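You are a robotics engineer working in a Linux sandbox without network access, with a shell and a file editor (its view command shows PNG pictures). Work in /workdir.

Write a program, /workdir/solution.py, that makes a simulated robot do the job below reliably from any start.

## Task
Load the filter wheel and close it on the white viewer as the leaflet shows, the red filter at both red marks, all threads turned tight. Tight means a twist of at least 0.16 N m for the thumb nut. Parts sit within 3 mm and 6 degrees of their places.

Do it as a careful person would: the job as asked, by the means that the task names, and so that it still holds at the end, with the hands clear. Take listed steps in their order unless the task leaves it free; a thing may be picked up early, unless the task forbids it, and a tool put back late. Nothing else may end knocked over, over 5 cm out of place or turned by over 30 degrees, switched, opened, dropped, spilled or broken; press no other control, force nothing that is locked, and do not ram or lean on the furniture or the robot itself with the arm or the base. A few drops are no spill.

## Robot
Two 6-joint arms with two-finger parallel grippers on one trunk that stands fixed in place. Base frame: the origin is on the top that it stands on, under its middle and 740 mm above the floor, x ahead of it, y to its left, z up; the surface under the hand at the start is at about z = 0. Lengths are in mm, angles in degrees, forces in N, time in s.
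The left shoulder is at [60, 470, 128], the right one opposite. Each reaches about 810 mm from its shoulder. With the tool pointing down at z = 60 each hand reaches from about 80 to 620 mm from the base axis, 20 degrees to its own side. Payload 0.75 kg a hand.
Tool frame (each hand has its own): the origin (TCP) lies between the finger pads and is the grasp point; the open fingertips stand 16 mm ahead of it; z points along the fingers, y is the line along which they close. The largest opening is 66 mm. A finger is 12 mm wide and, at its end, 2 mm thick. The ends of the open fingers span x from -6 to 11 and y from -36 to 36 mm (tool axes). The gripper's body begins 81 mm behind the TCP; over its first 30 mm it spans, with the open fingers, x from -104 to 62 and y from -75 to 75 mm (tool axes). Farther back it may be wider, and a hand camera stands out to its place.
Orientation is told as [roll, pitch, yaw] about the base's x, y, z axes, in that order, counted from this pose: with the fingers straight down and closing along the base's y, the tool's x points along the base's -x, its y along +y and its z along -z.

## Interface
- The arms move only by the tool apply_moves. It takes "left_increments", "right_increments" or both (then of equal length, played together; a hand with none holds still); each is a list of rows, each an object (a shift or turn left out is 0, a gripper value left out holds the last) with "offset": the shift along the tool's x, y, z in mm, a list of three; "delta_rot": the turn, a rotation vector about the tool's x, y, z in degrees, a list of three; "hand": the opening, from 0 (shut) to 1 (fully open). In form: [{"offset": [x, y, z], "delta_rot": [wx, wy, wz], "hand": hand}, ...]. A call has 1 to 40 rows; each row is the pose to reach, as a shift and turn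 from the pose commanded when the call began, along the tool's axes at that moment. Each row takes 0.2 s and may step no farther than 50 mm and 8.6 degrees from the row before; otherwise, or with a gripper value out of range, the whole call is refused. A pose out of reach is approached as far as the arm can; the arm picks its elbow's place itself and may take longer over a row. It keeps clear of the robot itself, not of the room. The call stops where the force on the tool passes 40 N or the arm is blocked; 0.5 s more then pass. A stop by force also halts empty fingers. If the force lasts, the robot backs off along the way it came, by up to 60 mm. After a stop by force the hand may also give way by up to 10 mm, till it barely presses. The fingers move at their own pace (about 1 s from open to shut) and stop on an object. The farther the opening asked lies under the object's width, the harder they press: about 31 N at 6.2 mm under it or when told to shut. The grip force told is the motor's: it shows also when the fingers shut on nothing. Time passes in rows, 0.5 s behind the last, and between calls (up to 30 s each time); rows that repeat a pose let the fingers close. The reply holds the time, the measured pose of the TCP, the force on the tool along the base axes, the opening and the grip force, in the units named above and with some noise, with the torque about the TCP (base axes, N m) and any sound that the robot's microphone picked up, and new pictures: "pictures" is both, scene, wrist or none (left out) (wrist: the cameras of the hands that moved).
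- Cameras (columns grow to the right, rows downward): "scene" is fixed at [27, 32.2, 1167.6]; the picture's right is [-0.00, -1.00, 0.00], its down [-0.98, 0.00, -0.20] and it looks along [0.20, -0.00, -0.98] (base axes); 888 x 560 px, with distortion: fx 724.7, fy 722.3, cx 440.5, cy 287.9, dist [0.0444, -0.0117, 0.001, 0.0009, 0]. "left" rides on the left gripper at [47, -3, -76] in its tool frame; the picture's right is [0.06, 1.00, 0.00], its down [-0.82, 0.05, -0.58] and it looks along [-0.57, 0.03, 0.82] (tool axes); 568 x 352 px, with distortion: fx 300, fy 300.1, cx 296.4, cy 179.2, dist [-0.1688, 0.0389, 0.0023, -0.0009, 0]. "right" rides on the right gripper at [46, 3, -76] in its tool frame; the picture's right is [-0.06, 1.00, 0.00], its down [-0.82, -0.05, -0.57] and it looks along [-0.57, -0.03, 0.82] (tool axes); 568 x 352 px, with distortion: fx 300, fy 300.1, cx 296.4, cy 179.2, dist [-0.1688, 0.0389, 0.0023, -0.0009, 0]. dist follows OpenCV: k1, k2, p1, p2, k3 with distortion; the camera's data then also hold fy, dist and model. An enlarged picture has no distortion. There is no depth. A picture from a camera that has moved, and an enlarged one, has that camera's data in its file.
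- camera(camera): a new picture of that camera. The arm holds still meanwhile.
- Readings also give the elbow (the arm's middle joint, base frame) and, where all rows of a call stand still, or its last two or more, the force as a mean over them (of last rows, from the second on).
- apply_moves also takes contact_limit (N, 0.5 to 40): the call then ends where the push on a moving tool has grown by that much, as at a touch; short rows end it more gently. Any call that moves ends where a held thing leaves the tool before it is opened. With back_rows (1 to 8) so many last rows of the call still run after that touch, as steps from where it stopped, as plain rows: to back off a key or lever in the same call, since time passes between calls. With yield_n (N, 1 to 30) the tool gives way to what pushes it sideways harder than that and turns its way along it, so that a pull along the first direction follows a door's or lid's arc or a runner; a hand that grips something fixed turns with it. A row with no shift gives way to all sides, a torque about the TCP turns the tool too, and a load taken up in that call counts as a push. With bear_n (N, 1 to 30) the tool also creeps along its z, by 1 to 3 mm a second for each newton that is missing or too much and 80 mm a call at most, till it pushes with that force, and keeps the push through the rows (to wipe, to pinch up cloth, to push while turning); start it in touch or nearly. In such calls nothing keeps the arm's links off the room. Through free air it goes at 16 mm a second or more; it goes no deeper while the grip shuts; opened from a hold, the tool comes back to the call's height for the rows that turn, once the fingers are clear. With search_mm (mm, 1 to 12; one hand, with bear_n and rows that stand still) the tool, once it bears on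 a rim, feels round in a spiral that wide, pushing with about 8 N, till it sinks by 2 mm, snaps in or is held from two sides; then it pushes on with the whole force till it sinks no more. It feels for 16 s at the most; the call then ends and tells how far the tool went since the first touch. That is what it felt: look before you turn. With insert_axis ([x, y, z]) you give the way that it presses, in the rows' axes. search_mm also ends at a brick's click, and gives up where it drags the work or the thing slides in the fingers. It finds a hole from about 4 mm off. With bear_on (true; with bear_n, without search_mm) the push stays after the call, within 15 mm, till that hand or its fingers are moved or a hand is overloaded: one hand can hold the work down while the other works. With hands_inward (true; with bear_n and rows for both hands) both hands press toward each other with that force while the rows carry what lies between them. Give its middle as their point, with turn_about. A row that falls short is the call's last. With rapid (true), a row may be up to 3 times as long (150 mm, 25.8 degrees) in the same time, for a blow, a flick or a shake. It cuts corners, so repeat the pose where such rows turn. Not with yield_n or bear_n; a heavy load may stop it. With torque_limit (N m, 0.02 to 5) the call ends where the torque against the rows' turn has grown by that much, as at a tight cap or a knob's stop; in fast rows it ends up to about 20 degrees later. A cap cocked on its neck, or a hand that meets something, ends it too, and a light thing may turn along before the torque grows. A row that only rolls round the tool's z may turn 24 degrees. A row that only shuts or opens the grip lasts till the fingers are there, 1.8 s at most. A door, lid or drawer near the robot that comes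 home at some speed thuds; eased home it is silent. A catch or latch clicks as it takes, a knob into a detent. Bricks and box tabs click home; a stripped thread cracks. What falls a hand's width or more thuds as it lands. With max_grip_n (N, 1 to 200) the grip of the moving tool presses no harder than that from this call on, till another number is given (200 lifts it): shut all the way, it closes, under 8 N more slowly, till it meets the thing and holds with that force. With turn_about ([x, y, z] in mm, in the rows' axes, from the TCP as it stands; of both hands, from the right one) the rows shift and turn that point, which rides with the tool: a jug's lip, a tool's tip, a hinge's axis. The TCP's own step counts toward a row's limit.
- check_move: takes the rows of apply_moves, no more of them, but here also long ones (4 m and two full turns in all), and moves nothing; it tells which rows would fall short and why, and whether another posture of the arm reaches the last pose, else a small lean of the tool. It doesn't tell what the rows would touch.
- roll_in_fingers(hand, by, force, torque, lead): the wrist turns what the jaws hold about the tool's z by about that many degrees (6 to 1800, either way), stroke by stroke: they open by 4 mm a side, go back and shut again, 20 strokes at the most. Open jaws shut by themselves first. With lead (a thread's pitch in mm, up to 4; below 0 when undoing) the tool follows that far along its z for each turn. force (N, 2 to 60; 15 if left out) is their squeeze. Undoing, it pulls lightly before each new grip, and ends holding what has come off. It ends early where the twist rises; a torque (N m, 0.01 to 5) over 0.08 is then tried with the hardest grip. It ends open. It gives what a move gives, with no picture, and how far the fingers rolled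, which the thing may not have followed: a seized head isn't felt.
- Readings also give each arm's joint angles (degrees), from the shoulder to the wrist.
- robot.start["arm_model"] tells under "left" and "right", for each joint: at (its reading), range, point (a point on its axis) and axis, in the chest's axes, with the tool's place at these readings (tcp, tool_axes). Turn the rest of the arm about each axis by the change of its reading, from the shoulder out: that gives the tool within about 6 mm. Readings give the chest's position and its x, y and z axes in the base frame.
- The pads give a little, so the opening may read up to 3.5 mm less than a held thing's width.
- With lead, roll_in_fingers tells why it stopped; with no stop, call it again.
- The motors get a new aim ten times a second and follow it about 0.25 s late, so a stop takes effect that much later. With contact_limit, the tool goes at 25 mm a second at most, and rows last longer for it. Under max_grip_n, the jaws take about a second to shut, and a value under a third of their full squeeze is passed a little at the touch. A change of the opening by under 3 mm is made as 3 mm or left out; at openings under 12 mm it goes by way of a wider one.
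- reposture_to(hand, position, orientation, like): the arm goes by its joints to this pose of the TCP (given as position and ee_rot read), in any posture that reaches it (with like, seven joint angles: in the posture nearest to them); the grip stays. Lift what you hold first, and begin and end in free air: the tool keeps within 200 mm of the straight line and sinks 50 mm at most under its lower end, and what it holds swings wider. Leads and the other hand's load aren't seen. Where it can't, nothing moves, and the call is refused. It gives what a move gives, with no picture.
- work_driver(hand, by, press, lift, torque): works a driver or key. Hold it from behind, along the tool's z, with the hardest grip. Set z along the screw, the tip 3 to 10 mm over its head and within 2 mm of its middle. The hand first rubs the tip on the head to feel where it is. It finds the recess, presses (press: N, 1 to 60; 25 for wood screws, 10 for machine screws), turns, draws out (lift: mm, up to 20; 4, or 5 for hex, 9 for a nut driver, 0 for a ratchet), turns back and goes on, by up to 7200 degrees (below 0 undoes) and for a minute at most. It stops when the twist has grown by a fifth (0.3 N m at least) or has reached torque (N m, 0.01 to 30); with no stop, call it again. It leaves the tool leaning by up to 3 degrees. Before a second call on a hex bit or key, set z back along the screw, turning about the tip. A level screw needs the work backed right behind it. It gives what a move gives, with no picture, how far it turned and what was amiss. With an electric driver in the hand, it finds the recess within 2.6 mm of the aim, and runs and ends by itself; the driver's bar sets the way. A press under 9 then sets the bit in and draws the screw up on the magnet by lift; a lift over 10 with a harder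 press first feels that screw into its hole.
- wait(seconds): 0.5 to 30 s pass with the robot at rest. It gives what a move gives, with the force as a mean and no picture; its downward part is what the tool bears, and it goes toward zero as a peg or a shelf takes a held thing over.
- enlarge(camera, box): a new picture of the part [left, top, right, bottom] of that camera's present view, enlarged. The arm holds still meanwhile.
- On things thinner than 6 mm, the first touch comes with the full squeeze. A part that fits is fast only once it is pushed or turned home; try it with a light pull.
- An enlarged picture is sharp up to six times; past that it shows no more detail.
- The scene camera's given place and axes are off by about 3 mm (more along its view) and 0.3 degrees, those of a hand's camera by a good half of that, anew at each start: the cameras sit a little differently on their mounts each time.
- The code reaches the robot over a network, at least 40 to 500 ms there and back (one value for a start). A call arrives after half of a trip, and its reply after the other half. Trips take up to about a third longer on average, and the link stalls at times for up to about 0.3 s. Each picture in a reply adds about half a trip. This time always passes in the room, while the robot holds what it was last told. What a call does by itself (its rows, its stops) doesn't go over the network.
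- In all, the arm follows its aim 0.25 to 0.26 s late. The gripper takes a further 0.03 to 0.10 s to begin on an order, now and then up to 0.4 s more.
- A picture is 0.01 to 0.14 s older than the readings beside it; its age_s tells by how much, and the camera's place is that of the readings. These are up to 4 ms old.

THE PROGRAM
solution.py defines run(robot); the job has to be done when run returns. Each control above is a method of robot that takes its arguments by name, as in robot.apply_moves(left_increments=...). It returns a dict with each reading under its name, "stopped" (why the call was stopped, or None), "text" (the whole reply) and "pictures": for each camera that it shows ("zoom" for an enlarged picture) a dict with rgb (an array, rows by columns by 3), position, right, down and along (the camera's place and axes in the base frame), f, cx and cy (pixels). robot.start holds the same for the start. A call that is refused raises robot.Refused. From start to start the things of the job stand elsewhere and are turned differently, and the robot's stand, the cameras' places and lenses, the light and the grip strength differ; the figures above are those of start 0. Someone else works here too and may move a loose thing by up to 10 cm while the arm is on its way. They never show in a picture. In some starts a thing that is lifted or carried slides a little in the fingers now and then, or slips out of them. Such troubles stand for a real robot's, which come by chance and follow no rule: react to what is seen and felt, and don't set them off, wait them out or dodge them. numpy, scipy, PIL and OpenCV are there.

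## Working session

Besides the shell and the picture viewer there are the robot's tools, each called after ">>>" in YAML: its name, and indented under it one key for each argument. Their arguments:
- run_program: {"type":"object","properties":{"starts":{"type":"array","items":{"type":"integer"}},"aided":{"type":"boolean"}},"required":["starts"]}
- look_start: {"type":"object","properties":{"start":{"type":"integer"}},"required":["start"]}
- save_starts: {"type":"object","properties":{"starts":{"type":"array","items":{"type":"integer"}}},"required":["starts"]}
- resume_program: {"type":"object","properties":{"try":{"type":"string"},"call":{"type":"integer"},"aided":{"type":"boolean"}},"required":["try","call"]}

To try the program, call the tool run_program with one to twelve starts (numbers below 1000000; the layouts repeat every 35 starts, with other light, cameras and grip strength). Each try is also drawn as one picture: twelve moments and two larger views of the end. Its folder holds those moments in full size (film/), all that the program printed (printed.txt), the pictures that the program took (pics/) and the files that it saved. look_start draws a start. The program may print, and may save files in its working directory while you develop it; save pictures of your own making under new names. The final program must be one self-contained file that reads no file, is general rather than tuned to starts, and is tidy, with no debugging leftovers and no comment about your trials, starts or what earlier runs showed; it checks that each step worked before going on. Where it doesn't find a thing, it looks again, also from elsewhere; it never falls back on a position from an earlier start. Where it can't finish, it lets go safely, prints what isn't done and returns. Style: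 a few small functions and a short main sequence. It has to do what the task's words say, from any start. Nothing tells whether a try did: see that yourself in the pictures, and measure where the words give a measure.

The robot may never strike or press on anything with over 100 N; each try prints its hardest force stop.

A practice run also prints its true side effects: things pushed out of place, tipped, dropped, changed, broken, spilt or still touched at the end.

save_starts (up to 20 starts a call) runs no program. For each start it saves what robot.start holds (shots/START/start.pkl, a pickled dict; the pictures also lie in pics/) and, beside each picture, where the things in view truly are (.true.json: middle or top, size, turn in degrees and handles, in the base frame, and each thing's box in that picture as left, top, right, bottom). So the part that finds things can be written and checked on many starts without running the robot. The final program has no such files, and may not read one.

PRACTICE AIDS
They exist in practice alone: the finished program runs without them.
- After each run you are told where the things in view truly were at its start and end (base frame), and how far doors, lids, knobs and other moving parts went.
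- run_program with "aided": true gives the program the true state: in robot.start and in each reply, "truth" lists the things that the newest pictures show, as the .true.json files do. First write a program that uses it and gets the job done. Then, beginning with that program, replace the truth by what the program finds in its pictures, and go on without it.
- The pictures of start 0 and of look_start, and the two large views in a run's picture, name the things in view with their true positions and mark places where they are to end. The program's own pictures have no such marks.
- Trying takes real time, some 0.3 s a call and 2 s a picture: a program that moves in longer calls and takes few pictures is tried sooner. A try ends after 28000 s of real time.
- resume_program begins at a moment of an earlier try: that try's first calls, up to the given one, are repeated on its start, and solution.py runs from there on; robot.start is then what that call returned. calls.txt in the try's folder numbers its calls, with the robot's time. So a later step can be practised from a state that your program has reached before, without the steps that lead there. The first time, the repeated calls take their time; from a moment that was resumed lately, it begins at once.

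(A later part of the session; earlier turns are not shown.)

```bash
cd /workdir && cat src/g_plan.py src/h_job.py
```

```text
# ------------------------------------------------------------------ planning

@dataclass
class Handling:
    height: float        # of the fingertips over the part's bottom
    width: float         # between the fingers
    grip_step: int       # turn between the ways to grip it
    seat_step: int       # turn between the ways it fits
    entry: float         # height over its seat at which it meets its guide
    home: float          # height over its seat under which it is safely in
    play: float = 3.5    # how far beside its seat it may seem to be when it is in
    lead: float = 0      # length of the guide's thin end, over the entry
    most_tilt: int = 30  # of the hand that sets it in
    leeway: float = 11   # by how much the fingers open to let it go
    offset: float = 0    # of its axis from the tool's, which a part that is to be turned must not have


HANDLING = dict(wheel=Handling(14, 28, 60, 360, 33, 6, lead=12), cover=Handling(8, 44, 10, 60, 11, 5, leeway=20),
                nut=Handling(8.5, 30, 10, 10, 2.5, 1.4, play=1.4, most_tilt=0, leeway=30),
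                **{colour: Handling(9, 40, 10, 10, 5, 3.5, offset=PAD) for colour in HUES})
CARRY = 108          # height of the fingertips, or of a held part's bottom, that clears the viewer's post
# Corners of a hand's body in the tool frame: of the fingers' rail, the camera, the block opposite and the wrist.
BODY = [(22, 78, -57), (-22, 78, -57), (22, 45, -57), (62, 16, -62), (62, 16, -90), (-85, 23, -81), (-104, 23, -110),
        (35, 35, -120), (-35, 35, -120), (35, 35, -180), (-35, 35, -180)]
# Points of a hand, and how far the robot keeps them from the foot of its arm.
KEPT_OFF = np.array([[0, 0, -128, 205], [0, 33, -57, 170], [0, -33, -57, 170]])
STEEPEST = 50        # tilt of a hand, which keeps its camera off the table
TOO_COSTLY = 25


@dataclass
class Way:
    cost: float
    arm: Arm
    grip: np.ndarray     # the tool's pose in the part's frame


def grip_pose(how, yaw, tilt):
    """The tool's pose in a part's frame; tilt leans the fingertips toward the direction yaw.

    A leaning finger grips nearer to its lower corner, which keeps that corner off the ground.
    """
    offset = np.interp(tilt, (0, 30, 45), (how.offset, PAD + 3.5, PAD + 6.5))
    return pose(z=how.height, rz=yaw) @ pose(ry=-tilt) @ DOWN @ pose(-offset, z=-TIP)


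def raised(tool, rise):
    return pose(z=rise) @ tool


def headroom(tool):
    return np.maximum(CARRY + 20 - tool[..., 2, 3], 25)


def hovering(tool):
    """The pose straight above a tool pose at which the hand is clear of everything."""
    return raised(tool, headroom(tool))


def overlook(tool):
    """A pose above a tool pose, and so far back that the camera sees what the fingers are going to."""
    rise = headroom(tool)
    back = 30 - rise * radial(tool[..., :3, 2]) / tool[..., 2, 2]
    return pose(-back * tool[..., 1, 1], back * tool[..., 0, 1], rise) @ tool


def hand_points(width):
    """Points on the hand in the tool frame, and the room that each should have."""
    fingers = finger(width, (0, 8, 20, 35, 60))[1::2]
    half, wanted = np.vstack([fingers, BODY]), np.r_[1 + .2 * (TIP - fingers[:, 2]), np.full(len(BODY), 12)]
    return np.vstack([half, half * [1, -1, 1]]), np.tile(wanted, 2)


def room(world, X, but=()):
    """How far the points X are from the camera's stand, the arms' feet and the things."""
    def from_block(P, half, radius, top):
        return np.maximum(radial((abs(P[..., :2]) - half).clip(0)) - radius, P[..., 2] - top)

    gaps = [from_block(X, 0, 52, 70), from_block(X, 0, 32, 900)]
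    for arm in world.arms:
        gaps += [from_block(X - arm.base, 0, 105, -105), from_block(X - arm.base, 0, 55, 40)]
    for thing in world.known():
        if thing not in but and not thing.held():
            P = apply(inv(thing.frame()), X)
            gaps += [from_block(P, *block) for block in thing.shape.blocks]
            if thing.shape is LEAFLET:
                gaps.append(np.max([.5 * P[..., 2] - .87 * P[..., 0], abs(P[..., 1]) - 210, P[..., 2] - 265], 0) - 8)
    return np.min(gaps, 0)


def costs_at(world, arm, thing, tool):
    """Costs of holding a thing with the tool at these poses, and of coming from above; endless if out of reach."""
    tools = np.array([tool, hovering(tool), overlook(tool)])
    q = arm.aim(tools)
    points, wanted = hand_points(HANDLING[thing.name].width + 12)
    gap = (room(world, apply(tools, points), but=[thing]) - wanted).min(-1)
    foot = (norm(apply(arm.forward(q), KEPT_OFF[:, :3]) - arm.base * [1, 1, 0], axis=-1) - KEPT_OFF[:, 3]).min(-1)
    spare = (np.minimum(q - LOWEST[arm.side], HIGHEST[arm.side] - q) * [3, 1, 1, 1, 1, 1]).min(-1)
    costs = (2 * np.exp(-gap / 2) + 20 * np.exp(-foot / 6) + 6 * np.exp(-spare / 12)
             + (q[..., 5] / 120) ** 2 + (q[..., 3] / 40) ** 2)
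    for balked in arm.balked:
        costs += 15 * np.exp(-(((q - balked) / [10, 10, 15, 25, 15, 30]) ** 2).sum(-1))
    return np.where(spare > 0, costs, np.inf).max(0)


def plan(world, thing, start, seat, most_tilt=STEEPEST, arms=None):
    """The best way to take a thing from the pose start to the pose seat."""
    how = HANDLING[thing.name]
    yaws, turns = np.arange(0, 36, how.grip_step // 10), np.arange(0, 36, how.seat_step // 10)
    tilts, ways = np.arange(0, most_tilt + 1, 5)[:, None], []
    grips = grip_pose(how, np.arange(36) * 10, tilts)
    for arm in arms or world.arms:
        take, leave = (costs_at(world, arm, thing, frame @ grips) for frame in (start, seat))
        costs = take[:, yaws] + leave[:, (yaws[:, None] + turns) % 36].min(-1) + (tilts / 15) ** 2
        ways.append(Way(costs.min(), arm, grips[:, yaws].reshape(-1, 4, 4)[costs.argmin()]))
    return min(ways, key=lambda way: way.cost)


def best_turn(world, thing, seat):
    """The cost of setting a held thing in a seat, and the turn in it that suits the arm best."""
    turns = pose(rz=np.arange(0, 360, HANDLING[thing.name].seat_step))
    costs = costs_at(world, thing.parent, thing, seat @ turns @ inv(thing.local()))
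    return costs.min(), turns[costs.argmin()]


def waystation(world, thing, seat):
    """A free place on the table where a thing can be set down to be gripped anew for its seat."""
    def cost(place):
        there = best_turn(world, thing, place)[0] if thing.held() else plan(world, thing, thing.frame(), place).cost
        return there + min(plan(world, thing, place, seat, HANDLING[thing.name].most_tilt).cost, 1000)

    spots = np.mgrid[120:480:60, -420:421:60, 0:1].reshape(3, -1).T
    gaps = room(world, spots, but=[thing])
    spots = spots[gaps >= min(thing.shape.radius + 25, gaps.max())]
    turns = (0, 90, -90) if thing.shape is WHEEL else (0,)
    return min((pose(*spot, rz=heading(seat) + turn) for spot in spots for turn in turns), key=cost)


# -------------------------------------------------------------------- moving

TUCKED = np.array([0, -5, 95, 0, 85, 0])
# Hand poses to look round from: bearing from the shoulder toward the middle, distance, height, tilt, turn.
PARKED = (-25, 240, 300, -12, 0)
LOOKOUTS = [(-45, 240, 300, -12, 0), (-10, 200, 200, -25, 0), (55, 240, 300, -12, 0), (35, 200, 200, -25, 0),
            (62, 240, 300, -12, 50), (60, 360, 300, 0, 0), (0, 360, 300, 0, 0), (30, 360, 300, 0, 0)]


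class Robot:
    """Moves and looks, keeping the world up to date."""

    def __init__(self, robot):
        self.robot, self.world = robot, World(robot.start)

    def call(self, control, **arguments):
        reply = getattr(self.robot, control)(**arguments)
        for arm in self.world.arms:
            if arm.side + "_position" in reply:
                arm.read(reply)
            if arm.side + "_increments" in arguments and reply["stopped"]:
                arm.slack = -SAG * arm.load(arm.q)
        return reply

    def move(self, paths, pace=.7, pressing=False, **options):
        """Lead each arm through its list of joint readings."""
        plans = {arm: arm.rows(path, pace) for arm, path in paths.items()}
        count = max(map(len, plans.values()))
        for first in range(0, count, 40):
            increments = {}
            for arm, steps in plans.items():
                steps = [steps[min(i, len(steps) - 1)] for i in range(first, min(first + 40, count))]
                rows = twist(inv(arm.command(arm.q, arm.slack)) @ arm.command(*np.transpose(steps, (1, 0, 2))))
                increments[arm.side + "_increments"] = [
                    dict(offset=row[:3].tolist(), delta_rot=row[3:].tolist(), hand=arm.opening / 66) for row in rows]
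            reply = self.call("apply_moves", **increments, **options)
            for arm, steps in plans.items():
                q, arm.slack = steps[min(first + 39, len(steps) - 1)]
                if pressing and not reply["stopped"]:
                    arm.slack = arm.slack + q - arm.q
            if reply["stopped"]:
                raise Trouble("a move was stopped: " + reply["stopped"])

    def grip(self, arm, opening, force=200):
        arm.opening = opening
        self.call("apply_moves", **{arm.side + "_increments": [dict(hand=opening / 66)] * 2}, max_grip_n=force)

    def roll(self, arm, angle, step=20, **options):
        """Turn the tool about its own axis; two rows at the end let the readings come to rest."""
        angles = [*np.linspace(0, angle, int(abs(angle) / step) + 2)[1:], angle, angle]
        rows = [dict(delta_rot=[0, 0, float(a)]) for a in angles]
        return self.call("apply_moves", **{arm.side + "_increments": rows}, **options)

    def route(self, arm, goal):
        """Joint readings that lead to a tool pose; the arm draws in on its way as far as is needed."""
        points = hand_points(arm.opening)[0]
        for thing in self.world.known():
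            if thing.parent is arm:
                points = np.vstack([points, apply(thing.local(), circle(thing.shape.radius, 0, 0, spacing=20)[:, :3])])
        end, routes = arm.aim(goal), []
        for share in (0, .2, .4, .7, 1):
            path = [q + share * (TUCKED - q) * [0, 1, 1, 1, 1, 0] for q in (arm.q, end) if share] + [end]
            along = np.concatenate([np.linspace(a, b, 25) for a, b in zip([arm.q] + path, path)])
            gaps = room(self.world, apply(arm.frame(q=along), points)).min(-1)
            routes.append((min(gaps.min(), gaps[0] - 3, gaps[-1] - 3, 15) - 2 * share, share, path))
        return max(routes)[2]

    def travel(self, arm, *goals):
        """Go round whatever is in the way to the first tool pose, and straight on to the others."""
        self.move({arm: self.route(arm, goals[0]) + [arm.aim(goal) for goal in goals[1:]]})

    def rise(self, arm, by=None, then=()):
        """Straight up, by default until the hand is clear of everything, and then on to other poses."""
        tool = arm.frame()
        goals = [raised(tool, (by or headroom(tool)) * share / 3) for share in (1, 2, 3)]
        self.move({arm: [arm.aim(goal) for goal in (*goals, *then)]})

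    def settle(self, arm, goal, tolerance):
        """Bring the tool to its goal, in as many small moves as friction calls for. True if it gets there."""
        for _ in range(5):
            if (abs(twist(inv(goal) @ arm.frame())) < tolerance).all():
                return True
            self.move({arm: [arm.nudge(goal, np.eye(4))]})
        if (abs(twist(inv(goal) @ arm.frame())) < 2 * np.array(tolerance)).all():
            return True
        arm.balked.append(arm.aim(goal))
        return False

    def look(self, arm, aim=None, within=300):
        """Take a picture with a hand's camera and fit what it shows. Tells what track() said of each thing."""
        view = self.world.hand_view(arm, self.call("camera", camera=arm.side)["pictures"][arm.side])
        self.world.belief.fade(arm.drift, 1, DRIFT / 4)
        return view, self.world.review(view, within, aim)

    def scene_views(self):
        picture = self.call("camera", camera="scene")["pictures"]["scene"]
        whole = self.world.scene_view(picture)
        yield whole
        eye = inv(whole.camera(self.world.belief.x))
        for x, y in np.mgrid[140:441:300, -400:401:400].reshape(2, -1).T:
            corners = whole.project(apply(eye, [x, y, 0] + np.array([[a, b, 0] for a in (-230, 230) for b in (-280, 280)])))
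            corners = (corners - whole.centre + [picture["cx"], picture["cy"]]).clip(0, picture["rgb"].shape[1::-1])
            if np.ptp(corners, axis=0).min() > 40:
                box = np.r_[corners.min(0), corners.max(0)].astype(int).tolist()
                yield self.world.scene_view(self.call("enlarge", camera="scene", box=box)["pictures"]["zoom"])

    @staticmethod
    def lookout(arm, bearing, distance, height, tilt, turn):
        inward = -np.sign(arm.base[1])
        place = pose(*arm.base[:2], rz=inward * bearing) @ pose(distance, 0, height, rz=inward * turn)
        return place @ pose(ry=-tilt) @ DOWN

    def looks_round(self):
        """Views from all cameras, with the hands at one lookout after the other."""
        for number, spot in enumerate(LOOKOUTS):
            self.move({arm: self.route(arm, self.lookout(arm, *spot)) for arm in self.world.arms})
            for view in self.scene_views() if number % 2 == 0 else ():
                self.world.review(view)
                yield view
            for arm in self.world.arms:
                yield self.look(arm, within=2000)[0]

    def survey(self, *things):
        """Look round until the places of these things are known. True if they are."""
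        views = self.looks_round()
        while any(thing and thing.root().lost for thing in things):
            view = next(views, None)
            if view is None:
                return False
            self.world.search(view)
        return True

    def find(self, *things):
        if not self.survey(*things):
            raise Trouble("not found: " + ", ".join(thing.name for thing in self.world.lost()))

    def make_way(self, busy=None):
        """Swing the idle arms away from the middle."""
        for arm in self.world.arms:
            if arm is not busy and abs(arm.q[0]) > 30:
                self.travel(arm, self.lookout(arm, *PARKED))
```

```bash
cd /workdir && cat src/z_debug.py; cat dev/brief.sh; cat dev/sv.py | head -40
```

```text
# ---- development only
import pickle, time, traceback, os
np.set_printoptions(precision=1, suppress=True, linewidth=200)
_log = open('log.txt', 'w'); _S = dict(t=0, n=0, calls=0, depth=0, w=None)
def L(*a): print(f"{_S['t']:.0f} c{_S['calls']}", ' ' * _S['depth'], *a, file=_log, flush=True)
def _state(w):
    return dict(x=w.belief.x.copy(), P=w.belief.P.copy(), arms=[(a.q, a.width, a.slack, a.opening) for a in w.arms],
                things={n: (None if t.parent is None else getattr(t.parent, 'side', None) or t.parent.name, t.place, {k: v for k, v in vars(t).items() if isinstance(v, (bool, int, float))}) for n, t in w.things.items()})
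_call = Robot.call
_moves = []
def call(self, control, **kw):
    _S['w'] = self.world
    r = _call(self, control, **kw); _S['t'] = r.get('time_s', _S['t']); _S['calls'] += 1; _S['r'] = r
    if r.get('truth'): L('TRUTH', ' | '.join(f"{t['name'][:9]} {t['centre']} y{t['yaw']} t{t.get('tilt')}" for t in r['truth'] if np.hypot(*(np.array(t['centre'][:2]) - self.world.things['viewer'].frame()[:2, 3])) < 100))
    if r.get('stopped'): L('STOPPED', r['stopped'])
    for line in r['text'].split('\n'):
        if control == 'roll_in_fingers' or not any(line.startswith(k) for k in ('time_s', 'left_', 'right_', 'chest', 'left joints', 'right joints', 'picture', 'truth')) and line.strip() and control not in ('camera', 'enlarge'): L('TEXT', line[:260])
    return r
Robot.call = call
_move = Robot.move
def move(self, paths, *a, **kw):
    before = {arm: (arm.q, arm.slack) for arm in paths}
    r = _move(self, paths, *a, **kw)
    for arm, p in paths.items():
        _moves.append((arm.side, *before[arm], p[-1], arm.q, len(p), kw.get('pressing', False), _S['t']))
        if VERBOSE: L('mv', arm.side[0], np.round(p[-1] - before[arm][0], 2).tolist(), 'miss', np.round(arm.q - p[-1], 2).tolist(), 'F', _S['r'][arm.side + '_ft_force'])
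    return r
Robot.move = move
_View = View.__init__
def vinit(self, picture, camera, arm=None):
    _View(self, picture, camera, arm); _S['n'] += 1; self.n = _S['n']
    p = dict(picture); p['rgb'] = cv2.imencode('.png', p['rgb'], [cv2.IMWRITE_PNG_COMPRESSION, 1])[1]
    pickle.dump((p, arm and arm.side, _state(_S['w'])), open(f'v{self.n:03d}.pkl', 'wb'))
View.__init__ = vinit
_match = World.match
def match(self, view, thing, roughly=None):
    r = _match(self, view, thing, roughly)
    if r and roughly is None:
        T = inv(view.camera(self.belief.x)) @ thing.frame(); d = twist(inv(T) @ r.pose)
        near = norm(T[:3, 3]) < 260
        _S.setdefault('m', []).append(f"{thing.name[:3]} {r.share:.2f}/{r.surprise:.0f}/w{r.whole:.2f}/b{r.blur:.0f}" + (f" {d}" if near and (thing.held() or thing.shape.radius > 50 or thing.parent is None) else ''))
    return r
World.match = match
_review = World.review
def review(self, view, *a):
    _S['m'] = []; r = _review(self, view, *a); L(f'v{view.n}', ' | '.join(_S['m'])); return r
World.review = review
_doubt = World.doubt
def doubt(self, arm): L('DOUBT', arm.side); _doubt(self, arm)
World.doubt = doubt
_circling = circling
def circling(arm, thing, seat, radius): L('circle', thing.name, radius); return _circling(arm, thing, seat, radius)
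_seek = World.seek
def seek(self, view, thing):
    _seek(self, view, thing)
    if not thing.lost: L(f'v{view.n} found', thing.name, thing.frame()[:3, 3], round(float(heading(thing.frame()))))
World.seek = seek
_settle = Robot.settle
def settle(self, arm, goal, *a, **kw):
    c = _S['calls']; r = _settle(self, arm, goal, *a, **kw); L('settle', _S['calls'] - c, twist(inv(goal) @ arm.frame())); return r
Robot.settle = settle
_roll = Robot.roll
def roll_(self, arm, angle, *a, **kw):
    f = arm.q[5]; r = _roll(self, arm, angle, *a, **kw); L('roll', round(float(angle), 1), 'got', round(float(arm.q[5] - f), 1), 'Mz', r[arm.side + '_torque'][2], 'w', arm.width, r[arm.side + '_grip_force'], 'nutz', round(float(_S['w'].things['nut'].local()[2, 3]), 1)); return r
Robot.roll = roll_
_misfit = misfit
def misfit(thing, seat):
    r = _misfit(thing, seat); L('misfit', thing.name, np.array(r), twist(inv(seat) @ thing.frame())); return r
def _wrap(name):
    f = globals()[name]
    def g(*a, **kw):
        L('>', name, *[getattr(x, 'name', None) or x.side for x in a if isinstance(x, (Thing, Arm))]); _S['depth'] += 1
        try: r = f(*a, **kw)
        except Trouble as e: L('TROUBLE', e); raise
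        finally: _S['depth'] -= 1
        if name == 'clasp': L('width', a[1].width, 'q', a[1].q)
        if name == 'line_up': L('<', 'line_up False' if r is None else twist(inv(a[2].frame() @ a[3]) @ a[1].parent.frame(q=r) @ a[1].local()), 'over', round(float((inv(a[2].frame() @ a[3]) @ a[1].frame())[2, 3]), 1))
        elif isinstance(r, (bool, float, np.floating, np.bool_)): L('<', name, r)
        if name in ('install', 'turn_to_mark'): T = _S['w'].things; L('wheelyaw', round(float(wrap(heading(inv(T['viewer'].frame()) @ _S['w'].face(T['wheel']).frame()), 60)), 1))
        return r
    globals()[name] = g
for _n in 'install sight line_up approach clasp pick_up lower let_go carry release seated put_aside screw_on tighten turn_to_mark recover waystation'.split():
    if _n in globals(): _wrap(_n)
_run = run
def run(robot):
    try: _run(robot)
    except Exception: L(traceback.format_exc()); print(traceback.format_exc()[-300:])
    pickle.dump((_moves, {k: v for k, v in robot.start.items() if k != 'pictures'}, _state(_S['w'])), open('end.pkl', 'wb'))
VERBOSE = True
#!/bin/bash
# usage: brief.sh runprefix
for d in runs/$1*; do echo "== $d"; awk '/> install/{f=1} f' $d/log.txt | grep -E "found|DOUBT|circle [a-z]+ [234]|TROUBLE|STOPPED.*(force|left the|blocked)|recover|(lower|approach|sight|release|line_up|screw_on) False|out of reach|waystation|Traceback|thud|crack" | sed -E 's/ +/ /g' | cut -c1-${2:-70} | uniq -f2 | head -${3:-14} | paste -sd'|' ; grep wheelyaw $d/log.txt | awk '{print $4}' | paste -sd' '; done
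exec(open('/workdir/dev/lib.py').read())
# usage: sv.py zoom cols run:n[:x0,y0,x1,y1] ...
z=float(sys.argv[1]); ims=[]
for a in sys.argv[3:]:
    a=a.split(':'); w,v=snap(a[0],int(a[1])); r=w.review(v); im=draw(w,v,z,gain=1.3)
    x0,y0,x1,y1=[int(float(t)*z) for t in (a[2].split(',') if len(a)>2 else (100,30,560,400))]
    ims.append(im[y0:y1,x0:x1])
save('a',tile(ims,int(sys.argv[2])))
```

```bash
cd /workdir && for r in 028 026 031; do echo "#### $r"; grep -c "left the tool" runs/${r}_*/log.txt | paste -sd' ' | sed 's/runs\///g; s/\/log.txt//g'; done; echo; for s in 101 102 110; do echo "== $s"; grep -n -B9 -A1 "STOPPED.*left the" runs/031_start$s/log.txt | cut -c1-230 | grep -v TEXT | head -60; done
```

```text
#### 028
028_start100:0 028_start67:0 028_start69:0 028_start72:0 028_start74:0 028_start93:0 028_start94:2 028_start95:0 028_start96:0 028_start97:0 028_start98:0 028_start99:0
#### 026
026_start65:0 026_start66:0 026_start67:0 026_start68:0 026_start69:2 026_start70:0 026_start71:0 026_start72:0 026_start74:0 026_start75:0 026_start78:0 026_start92:0
#### 031
031_start101:6 031_start102:3 031_start103:0 031_start104:0 031_start105:0 031_start106:0 031_start107:0 031_start108:0 031_start109:0 031_start110:14 031_start111:0 031_start112:0

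== 101
42-55 c19    mv l [0.21, 3.03, 2.49, 0.13, -5.8, 0.0] miss [-0.13, 0.09, 0.1, 0.14, -0.35, -0.15] F [0.2, -0.2, 2.8]
43-55 c20    v13 whe 0.97/0/w0.47/b3 [ 0.1  0.3  0.  -0.1  0.   0. ] | vie 0.90/11/w0.13/b1
44-55 c20    settle 0 [-0.1  0.1 -0.5 -0.2  0.   0.1]
45-55 c20   < approach True
46-55 c20   > pick_up left wheel
47-55 c20    > clasp left wheel
48-58 c21    width 27.6 q [-40.6  18.1 110.1  -2.6  51.9  79. ]
49-59 c22    mv l [0.0, -2.38, -1.5, -0.01, 3.88, 0.02] miss [0.22, -0.05, 0.42, -0.08, 0.02, 0.23] F [-0.1, -0.8, -6.1]
50-59 c23    v14 whe 0.84/0/w0.37/b7 [ 0.4 -0.6 -0.5 -0.   0.1 -0. ] | vie 0.85/3/w0.09/b1
51:62 c24    STOPPED stopped in row 6 (left hand): the held thing left the tool; the commanded pose is now the measured one
--
445-399 c237    mv l [0.51, 2.1, 1.53, -1.95, -3.02, 1.63] miss [-0.2, 0.32, -0.14, 0.17, -0.05, -0.39] F [-0.6, -0.7, 2.0]
446-399 c238    v90 gre 0.97/2/w0.88/b3 | whe 0.96/2/w0.33/b1 [-0.2 -0.3  0.1  0.2 -0.1 -0. ] | cov 1.00/0/w0.04/b2 | pur 1.00/3/w0.42/b1 | blu 1.00/2/w0.69/b1 | vie 0.96/10/w0.20/b1 [ 0.  -0.5 -0.2  0.4  0.2  0. ]
447-399 c238    settle 0 [ 1.  -0.8  0.9 -0.3 -0.6 -0.3]
448-399 c238   < approach True
449-399 c238   > pick_up left green
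450-399 c238    > clasp left green
451-401 c239    width 38.8 q [-60.5  29.   85.8 -14.3  61.2 -80.5]
452-403 c240    mv l [0.0, -1.48, -1.88, 0.35, 3.3, -0.74] miss [0.03, 0.47, -0.13, 0.26, 0.18, -0.34] F [0.5, -0.8, -4.3]
453-403 c241    v91 gre 0.94/2/w0.74/b5 [ 0.6 -0.   0.7 -1.7 -1.7  0. ] | whe 0.96/3/w0.28/b1 [-0.4 -0.1 -0.5  0.1 -0.  -0.1] | pur 0.98/3/w0.48/b1 | blu 1.00/1/w0.68/b0 | vie 0.95/5/w0.22/b0 [-0.  -0.4 -0.2  0.2  0.1 -0. ]
454:406 c242    STOPPED stopped in row 3 (left hand): the held thing left the tool; the commanded pose is now the measured one
== 102
113-81 c57    width 38.6 q [ -4.9  11.7 120.   -0.7  48.4  -2.3]
114-82 c58    mv l [-0.0, -2.75, -1.55, 0.01, 4.29, -0.01] miss [-0.56, -0.03, 0.08, 0.3, -0.34, -0.47] F [0.5, -0.2, -4.7]
115-82 c59    v23 blu 0.95/0/w0.75/b6 [-0.3 -0.   0.5 -0.2  0.3  0. ]
116-84 c60    mv l [-0.0, -8.61, -9.71, -0.03, 18.3, 0.06] miss [0.0, 0.01, -0.01, -0.02, 0.02, -0.15] F [0.7, 0.1, -4.5]
117-84 c60   > carry blue wheel
118-84 c60    > sight left wheel
119-88 c61     mv l [-59.54, 41.86, -56.43, -0.06, 14.62, 9.01] miss [0.08, -0.41, 0.77, -0.04, -0.43, 0.03] F [-3.2, 7.0, -1.7]
120-88 c62     v24 whe 0.92/4/w0.37/b3 [-1.5 -1.   2.  -0.4  0.  -0. ] | blu 0.95/6/w0.75/b1 [-0.5  0.1 -0.4  0.1  0.1 -0. ] | vie 0.98/7/w0.32/b1 [-0.2 -0.8 -0.8 -0.1  0.1  0.2]
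121-88 c62    < sight True
122:90 c63    STOPPED stopped in row 4 (left hand): the held thing left the tool; the commanded pose is now the measured one
== 110
137-120 c76   < approach True
138-120 c76   > pick_up left blue
139-120 c76    > clasp left blue
140-122 c77    width 38.4 q [-12.5  49.3  66.  -31.6  60.5  92.6]
141-123 c78    mv l [-0.0, -1.65, -1.13, 0.88, 2.34, -1.76] miss [0.01, 0.48, -0.62, 0.18, 0.78, -0.4] F [1.0, -0.9, -4.9]
142-123 c79    v40 blu 0.99/0/w0.81/b5 [ 0.3 -0.7  0.  -0.3  0.   0. ]
143-125 c80    mv l [-0.0, -5.06, -8.82, 2.91, 11.93, -7.72] miss [0.14, -0.44, 0.73, 0.29, -0.69, -0.11] F [0.3, -0.1, -2.5]
144-125 c80   > carry blue wheel
145-125 c80    > sight left wheel
146:129 c81     STOPPED stopped in row 15 (left hand): the held thing left the tool; the commanded pose is now the measured one
--
228-187 c125   < approach True
229-187 c125   > pick_up left yellow
230-187 c125    > clasp left yellow
231-189 c126    width 38.4 q [ -21.5    4.4  132.1    7.2   65.3 -162.8]
232-190 c127    mv l [0.0, -3.44, -1.58, -0.21, 5.04, 0.51] miss [0.33, 0.08, -0.47, 0.07, -0.01, 0.48] F [0.7, 0.3, -2.6]
233-190 c128    v58 yel 0.99/0/w0.81/b5 [ 0.1 -0.2  0.2  0.2  0.2  0. ]
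234-192 c129    mv l [0.0, -10.13, -9.93, -0.37, 20.1, 1.8] miss [0.0, -0.77, 0.63, -0.19, -0.33, -0.19] F [0.6, 0.3, -2.6]
235-192 c129   > carry yellow wheel
236-192 c129    > sight left wheel
237:200 c130     STOPPED stopped in row 36 (left hand): the held thing left the tool; the commanded pose is now the measured one
--
434-375 c242    v93 pur 0.99/0/w0.99/b3 [ 0.2 -0.2 -0.2  0.1  0.  -0. ] | cov 1.00/7/w0.04/b1 [-0.1  0.9  0.5 -0.2 -0.2 -0.1]
435-376 c243    mv r [-0.1, 0.0, 0.0, 0.12, 0.0, 0.0] miss [0.11, 0.02, 0.12, -0.1, 0.06, -0.0] F [0.8, 0.4, 2.5]
436-376 c243    settle 1 [ 1.1  0.4 -1.3  0.   0.1 -0.2]
437-376 c243   < approach True
438-376 c243   > pick_up right purple
439-376 c243    > clasp right purple
440-378 c244    width 38.4 q [ 17.   23.6 103.6   2.3  47.2   2.6]
441-379 c245    mv r [0.0, -2.23, -1.37, -0.0, 3.61, 0.0] miss [-0.26, -0.02, 0.06, 0.06, -0.05, -0.29] F [0.9, -1.2, -3.8]
442-379 c246    v94 pur 0.99/0/w0.81/b5 [-0.1  0.2 -0.2  0.  -0.   0. ] | cov 0.94/1/w0.07/b1 [ 0.1 -0.2 -0.2 -0.   0.  -0. ]
443:382 c247    STOPPED stopped in row 6 (right hand): the held thing left the tool; the commanded pose is now the measured one
--
478-408 c268    width 38.4 q [  4.3  25.8 100.4   2.4  48.8  -3.2]
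479-409 c269    mv r [0.0, -2.16, -1.34, -0.01, 3.51, 0.02] miss [-0.05, -0.04, 0.1, 0.06, -0.26, -0.19] F [-0.2, 0.4, -4.0]
480-409 c270    v107 pur 0.97/0/w0.77/b5 [ 0.1  0.3 -0.4  0.2 -0.2  0. ]
481-411 c271    mv r [0.0, -7.03, -8.91, -0.04, 15.97, 0.07] miss [-0.37, -0.07, 0.01, -0.19, 0.03, 0.25] F [1.2, 0.5, -3.7]
482-411 c271   > carry purple wheel
483-411 c271    > sight right wheel
484-417 c272     mv r [59.17, 19.37, -27.02, 4.43, 12.42, -98.68] miss [0.49, -0.24, 0.36, -0.31, -0.16, -0.09] F [-1.8, -4.7, -1.7]
485-417 c273     v108 whe 0.98/3/w0.30/b3 [ 0.2  0.3  1.3  0.1 -0.2 -0.2] | pur 0.40/7/w0.32/b1 [ 0.1  0.4 -0.4 -0.5  0.1 -0. ] | pur 0.97/2/w0.79/b8 [ 0.   1.  -3.8  4.2 -0.4 -0. ] | red 0.98/1/w0.48/b1 | blu 0.97/1/w0.26/b1 | vi
486-417 c273    < sight True
487:419 c274    STOPPED stopped in row 4 (right hand): the held thing left the tool; the commanded pose is now the measured one
```

```bash
cd /workdir && for d in runs/026_start69 runs/028_start94 runs/031_start101 runs/031_start102 runs/031_start110; do echo "== $d"; grep -E "left the tool|thud|Sound|sound" $d/log.txt | cut -c1-160; cat $d/printed.txt | head -5; done; ls runs/031_start110 | grep -v pkl
```

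```text
== runs/026_start69
715 c496     STOPPED stopped in row 3 (right hand): the held thing left the tool; the commanded pose is now the measured one
715 c496     TEXT stopped in row 3 (right hand): the held thing left the tool; the commanded pose is now the measured one
Stopped, as the nut could not be put in its place. Not done: the thumb nut tight
== runs/028_start94
74 c32    STOPPED stopped in row 1 (left hand): the held thing left the tool; the commanded pose is now the measured one
74 c32    TEXT stopped in row 1 (left hand): the held thing left the tool; the commanded pose is now the measured one
== runs/031_start101
62 c24    STOPPED stopped in row 6 (left hand): the held thing left the tool; the commanded pose is now the measured one
62 c24    TEXT stopped in row 6 (left hand): the held thing left the tool; the commanded pose is now the measured one
62 c24    TROUBLE a move was stopped: stopped in row 6 (left hand): the held thing left the tool; the commanded pose is now the measured one
406 c242    STOPPED stopped in row 3 (left hand): the held thing left the tool; the commanded pose is now the measured one
406 c242    TEXT stopped in row 3 (left hand): the held thing left the tool; the commanded pose is now the measured one
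406 c242    TROUBLE a move was stopped: stopped in row 3 (left hand): the held thing left the tool; the commanded pose is now the measured one
== runs/031_start102
90 c63    STOPPED stopped in row 4 (left hand): the held thing left the tool; the commanded pose is now the measured one
90 c63    TEXT stopped in row 4 (left hand): the held thing left the tool; the commanded pose is now the measured one
90 c63    TROUBLE a move was stopped: stopped in row 4 (left hand): the held thing left the tool; the commanded pose is now the measured one
== runs/031_start110
129 c81     STOPPED stopped in row 15 (left hand): the held thing left the tool; the commanded pose is now the measured one
129 c81     TEXT stopped in row 15 (left hand): the held thing left the tool; the commanded pose is now the measured one
129 c81     TROUBLE a move was stopped: stopped in row 15 (left hand): the held thing left the tool; the commanded pose is now the measured one
129 c81    TROUBLE a move was stopped: stopped in row 15 (left hand): the held thing left the tool; the commanded pose is now the measured one
200 c130     STOPPED stopped in row 36 (left hand): the held thing left the tool; the commanded pose is now the measured one
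200 c130     TEXT stopped in row 36 (left hand): the held thing left the tool; the commanded pose is now the measured one
200 c130     TROUBLE a move was stopped: stopped in row 36 (left hand): the held thing left the tool; the commanded pose is now the measured one
200 c130    TROUBLE a move was stopped: stopped in row 36 (left hand): the held thing left the tool; the commanded pose is now the measured one
382 c247    STOPPED stopped in row 6 (right hand): the held thing left the tool; the commanded pose is now the measured one
382 c247    TEXT stopped in row 6 (right hand): the held thing left the tool; the commanded pose is now the measured one
382 c247    TROUBLE a move was stopped: stopped in row 6 (right hand): the held thing left the tool; the commanded pose is now the measured one
419 c274    STOPPED stopped in row 4 (right hand): the held thing left the tool; the commanded pose is now the measured one
419 c274    TEXT stopped in row 4 (right hand): the held thing left the tool; the commanded pose is now the measured one
419 c274    TROUBLE a move was stopped: stopped in row 4 (right hand): the held thing left the tool; the commanded pose is now the measured one
calls.txt
film
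film.png
log.txt
pics
printed.txt
solution.py
```

```bash
cd /workdir && for r in $(ls runs | cut -c1-3 | uniq); do n=$(ls -d runs/${r}_* | wc -l); s=$(grep -c "STOPPED.*left the tool" runs/${r}_*/log.txt 2>/dev/null | grep -v ':0$' | sed 's/runs\/..._start//; s/\/log.txt//' | paste -sd' '); echo "$r n=$n $s"; done
```

```text
003 n=1 
004 n=1 
005 n=3 
006 n=1 
007 n=1 
008 n=4 
009 n=12 
010 n=3 
011 n=1 
012 n=1 
013 n=1 
014 n=1 
015 n=4 
016 n=1 0
017 n=1 0
018 n=1 0
019 n=4 0:3 14:2 3:2 4:2
020 n=8 43:1
021 n=10 
022 n=1 0
023 n=1 0
024 n=12 60:1 64:2
025 n=1 0
026 n=12 69:1
027 n=1 0
028 n=12 94:1
029 n=3 
030 n=3 67:1
031 n=12 101:2 102:1 110:4
```

```bash
cd /workdir && cat src/b_shapes.py | sed -n 1,109p; cat dev/lib.py | head -40
```

```text
# ----------------------------------------------------------------- the parts
# An edge sample is: point, tangent, contrast (1: brighter, or more coloured, outside;
# -1: inside; 0: either) and the side from which it shows (NEAR, FAR or 0: any).

NEAR, FAR = 1, -1
SIX = pose(rz=np.arange(6) * 60)[:, :2, 0]
HUES = dict(red=0, orange=25, yellow=51, green=130, blue=222, purple=277)


def circle(r, z, sign, side=0, at=(0, 0), spacing=1.5):
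    a = np.linspace(0, 2 * np.pi, int(2 * np.pi * r / spacing), endpoint=False)
    c, s = np.cos(a), np.sin(a)
    return np.stack(np.broadcast_arrays(at[0] + r * c, at[1] + r * s, z, -s, c, 0, sign, side), 1)


def polygon(corners, z, sign, side=0, spacing=1.5):
    P = np.c_[corners, np.broadcast_to(z, len(corners))]
    return np.array([[*a + (b - a) * t, *(b - a) / norm(b - a), sign, side]
                     for a, b in zip(P, np.roll(P, -1, 0)) for t in np.arange(.12, .9, spacing / norm(b - a))])


def square(half, z, sign, side):
    return polygon(half * np.array([[1, 1], [-1, 1], [-1, -1], [1, -1]]), z, sign, side)


def hexagon(across, z, sign, side=0):
    return polygon(SIX * across / 3 ** .5, z, sign, side)


def holes(r, z, sign, side=0):
    return np.vstack([circle(r, z, sign, side, 52 * c) for c in SIX])


def sixfold(X):
    """Distance from the nearest hole's axis, and across the hub's flats from its middle."""
    a, r = wrap(np.arctan2(X[..., 1], X[..., 0]), np.pi / 3), radial(X)
    return np.hypot(r * np.cos(a) - 52, r * np.sin(a)), r * np.cos(abs(a) - np.pi / 6)


def viewer_solid(X):
    box = abs(X[..., :2]).max(-1) < np.minimum(87.5, 125 - X[..., 2])
    post = radial(X) < np.select([X[..., 2] < 42, X[..., 2] < 75], [16, 6], 3)
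    return box & (X[..., 2] < 40) | post


def wheel_solid(X):
    (hole, hub), z = sixfold(X), X[..., 2]
    return (z < 9) & (radial(X) < 78) & (hole > np.where(z < 3, 17, 20.3)) | (hub < np.minimum(14, 42.5 - z))


def cover_solid(X):
    hole, hub = sixfold(X)
    return (radial(X) < np.where(X[..., 2] < 3, 78, 21.5)) & (hole > 17) & (hub > 14.4)


def filter_solid(X):
    return (radial(X) < 19.6) & ((radial(X) > 17.8) | (X[..., 2] < 5))


def nut_solid(X):
    return radial(X) < np.where(X[..., 2] < 3, 19, np.minimum(14.8, 31 - X[..., 2]))


def leaflet_solid(X):
    return (abs(X[..., 1]) < 210) & (X[..., 0] > .585 * X[..., 2] + 2)


@dataclass
class Shape:
    key: np.ndarray      # edges that are found without knowing how the part is turned
    more: np.ndarray     # its other edges
    solid: Callable
    blocks: tuple        # what a hand keeps clear of: half side, radius round it, top
    radius: float
    period: float = 0    # turn after which it looks the same; 0 if the turn needn't be sought
    faint: float = .1    # least contrast of an edge
    pivot: float = 0     # x of the key's middle
    hue: float = None
    dark: bool = False

    @property
    def top(self):
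        return self.blocks[-1][2]


VIEWER = Shape(
    np.vstack([circle(19, 40.9, 1, at=(52, 0)), circle(16.6, 40.9, -1, at=(52, 0))]),
    np.vstack([square(87.4, 38.6, -1, FAR), square(88, 1.5, 0, NEAR), circle(16, 42.6, 0, FAR),
               circle(16, 40.5, 1, NEAR), polygon([[79.2, 0], [86.2, -5.2], [86.2, 5.2]], 40.9, 1)]),
    viewer_solid, ((88, 0, 41), (0, 6, 88)), 124, period=360, faint=.03, pivot=52)
WHEEL = Shape(
    np.vstack([circle(78, 9, 1, FAR), circle(78, 0, 1, NEAR)]),
    np.vstack([holes(17, 0, -1, FAR), holes(17, 3, -1, NEAR), hexagon(25, 30, -1, FAR), circle(6.2, 30, 1)]),
    wheel_solid, ((0, 78, 9), (0, 16.2, 30)), 78, period=60, faint=.05, dark=True)
COVER = Shape(
    np.vstack([circle(78, 3, 0, FAR), circle(78, 0, 0, NEAR), circle(22, 3, 1, NEAR)]),
    np.vstack([holes(17, 0, 0, FAR), holes(17, 3, 0, NEAR), hexagon(28.7, 16, 0), circle(21.5, 15.6, 0, FAR)]),
    cover_solid, ((0, 78, 3), (0, 22, 16)), 78, period=60, faint=.015)
NUT = Shape(
    np.vstack([circle(19, 0, 1, NEAR), circle(14.3, 17, 1, FAR)]),
    np.vstack([circle(19, 3, 1, FAR), circle(4.3, 18, 1)]),
    nut_solid, ((0, 19, 3), (0, 15, 18)), 19, faint=.08, dark=True)
LEAFLET = Shape(
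    polygon([[3, 211], [3, -211], [155, -211], [155, 211]], [5, 5, 265, 265], -1, spacing=10),
    np.empty((0, 8)), leaflet_solid, ((0, -999, 265),), 300, faint=.03)
FILTERS = {colour: Shape(np.vstack([circle(20, 14.5, -1, FAR), circle(20, .5, -1, NEAR)]), circle(17.5, 15, 0, NEAR),
                         filter_solid, ((0, 20, 15),), 20, faint=.06, hue=hue) for colour, hue in HUES.items()}
import glob,pickle,time,json,sys
exec(''.join(open(f).read() for f in sorted(glob.glob('/workdir/src/[a-y]_*.py'))))
np.set_printoptions(precision=2,suppress=True,linewidth=170)
ST=[0,1,3,4,8,9,10,14,19,21,29,32]
NAMES=dict(leaflet='leaflet',viewer='filter viewer',wheel='filter wheel',cover='wheel cover',nut='thumb nut',**{c:c+' filter' for c in HUES})
def truepose(name,t):
    t=t[NAMES[name]]
    if name=='leaflet': return pose(*t['centre'][:2],rz=t['yaw']+90)@pose(-96.5)
    return pose(*t['centre'][:2],rz=t['yaw']-90)
def tile(ims,n):
    h=max(i.shape[0] for i in ims); w=max(i.shape[1] for i in ims)
    ims=[np.pad(i,((0,h-i.shape[0]),(0,w-i.shape[1]),(0,0))) for i in ims]
    while len(ims)%n: ims.append(ims[0]*0)
    return np.vstack([np.hstack(ims[i:i+n]) for i in range(0,len(ims),n)])
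def draw(w,view,z=1,names=None,gain=1):
    im=cv2.resize((255*(view.rgb/255)**(1/gain)).astype(np.uint8),None,fx=z,fy=z,interpolation=cv2.INTER_CUBIC); eye=inv(view.camera(w.belief.x))
    sol=[(eye@t.frame(),t.shape) for t in w.known()]
    cs,_=cv2.findContours(cv2.resize(view.free.astype(np.uint8),None,fx=z,fy=z,interpolation=0),cv2.RETR_LIST,cv2.CHAIN_APPROX_SIMPLE); cv2.drawContours(im,cs,-1,(0,120,255),1)
    for t in w.known():
        if names and t.name not in names: continue
        T=eye@t.frame(); E=view.visible(T,t.edges,sol)
        if not len(E): continue
        u=view.outline(T,E)[0]; p,n,f=view.trace(t.shape,E,T,1.5); g=f&(abs(((p-u)*n).sum(1))<1)
        for a,b in zip(u,g): cv2.circle(im,tuple((((a+.5)*z-.5)*16).astype(int)),16,(0,255,0) if b else (255,0,255),-1,shift=4)
    return im
def save(name,im): cv2.imwrite('/workdir/tmp/'+name+'.png',im[:,:,::-1])
_START=None
def snap(run,n):
    global _START
    p,side,st=pickle.load(open(f'/workdir/runs/{run}/v{n:03d}.pkl','rb')); p['rgb']=cv2.imdecode(p['rgb'],1)
    if _START is None: _START=pickle.load(open('/workdir/shots/0/start.pkl','rb'))
    w=World(_START); w.belief.x,w.belief.P=st['x'],st['P']; A={a.side:a for a in w.arms}
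    for a,(q,wd,sl,op) in zip(w.arms,st['arms']): a.q,a.width,a.slack,a.opening=q,wd,sl,op
    for k,(par,pl,attrs) in st['things'].items(): t=w.things[k]; t.parent=None if par is None else A.get(par) or w.things[par]; t.place=pl; vars(t).update(attrs)
    return w,(w.hand_view(A[side],p) if side else w.scene_view(p))
```

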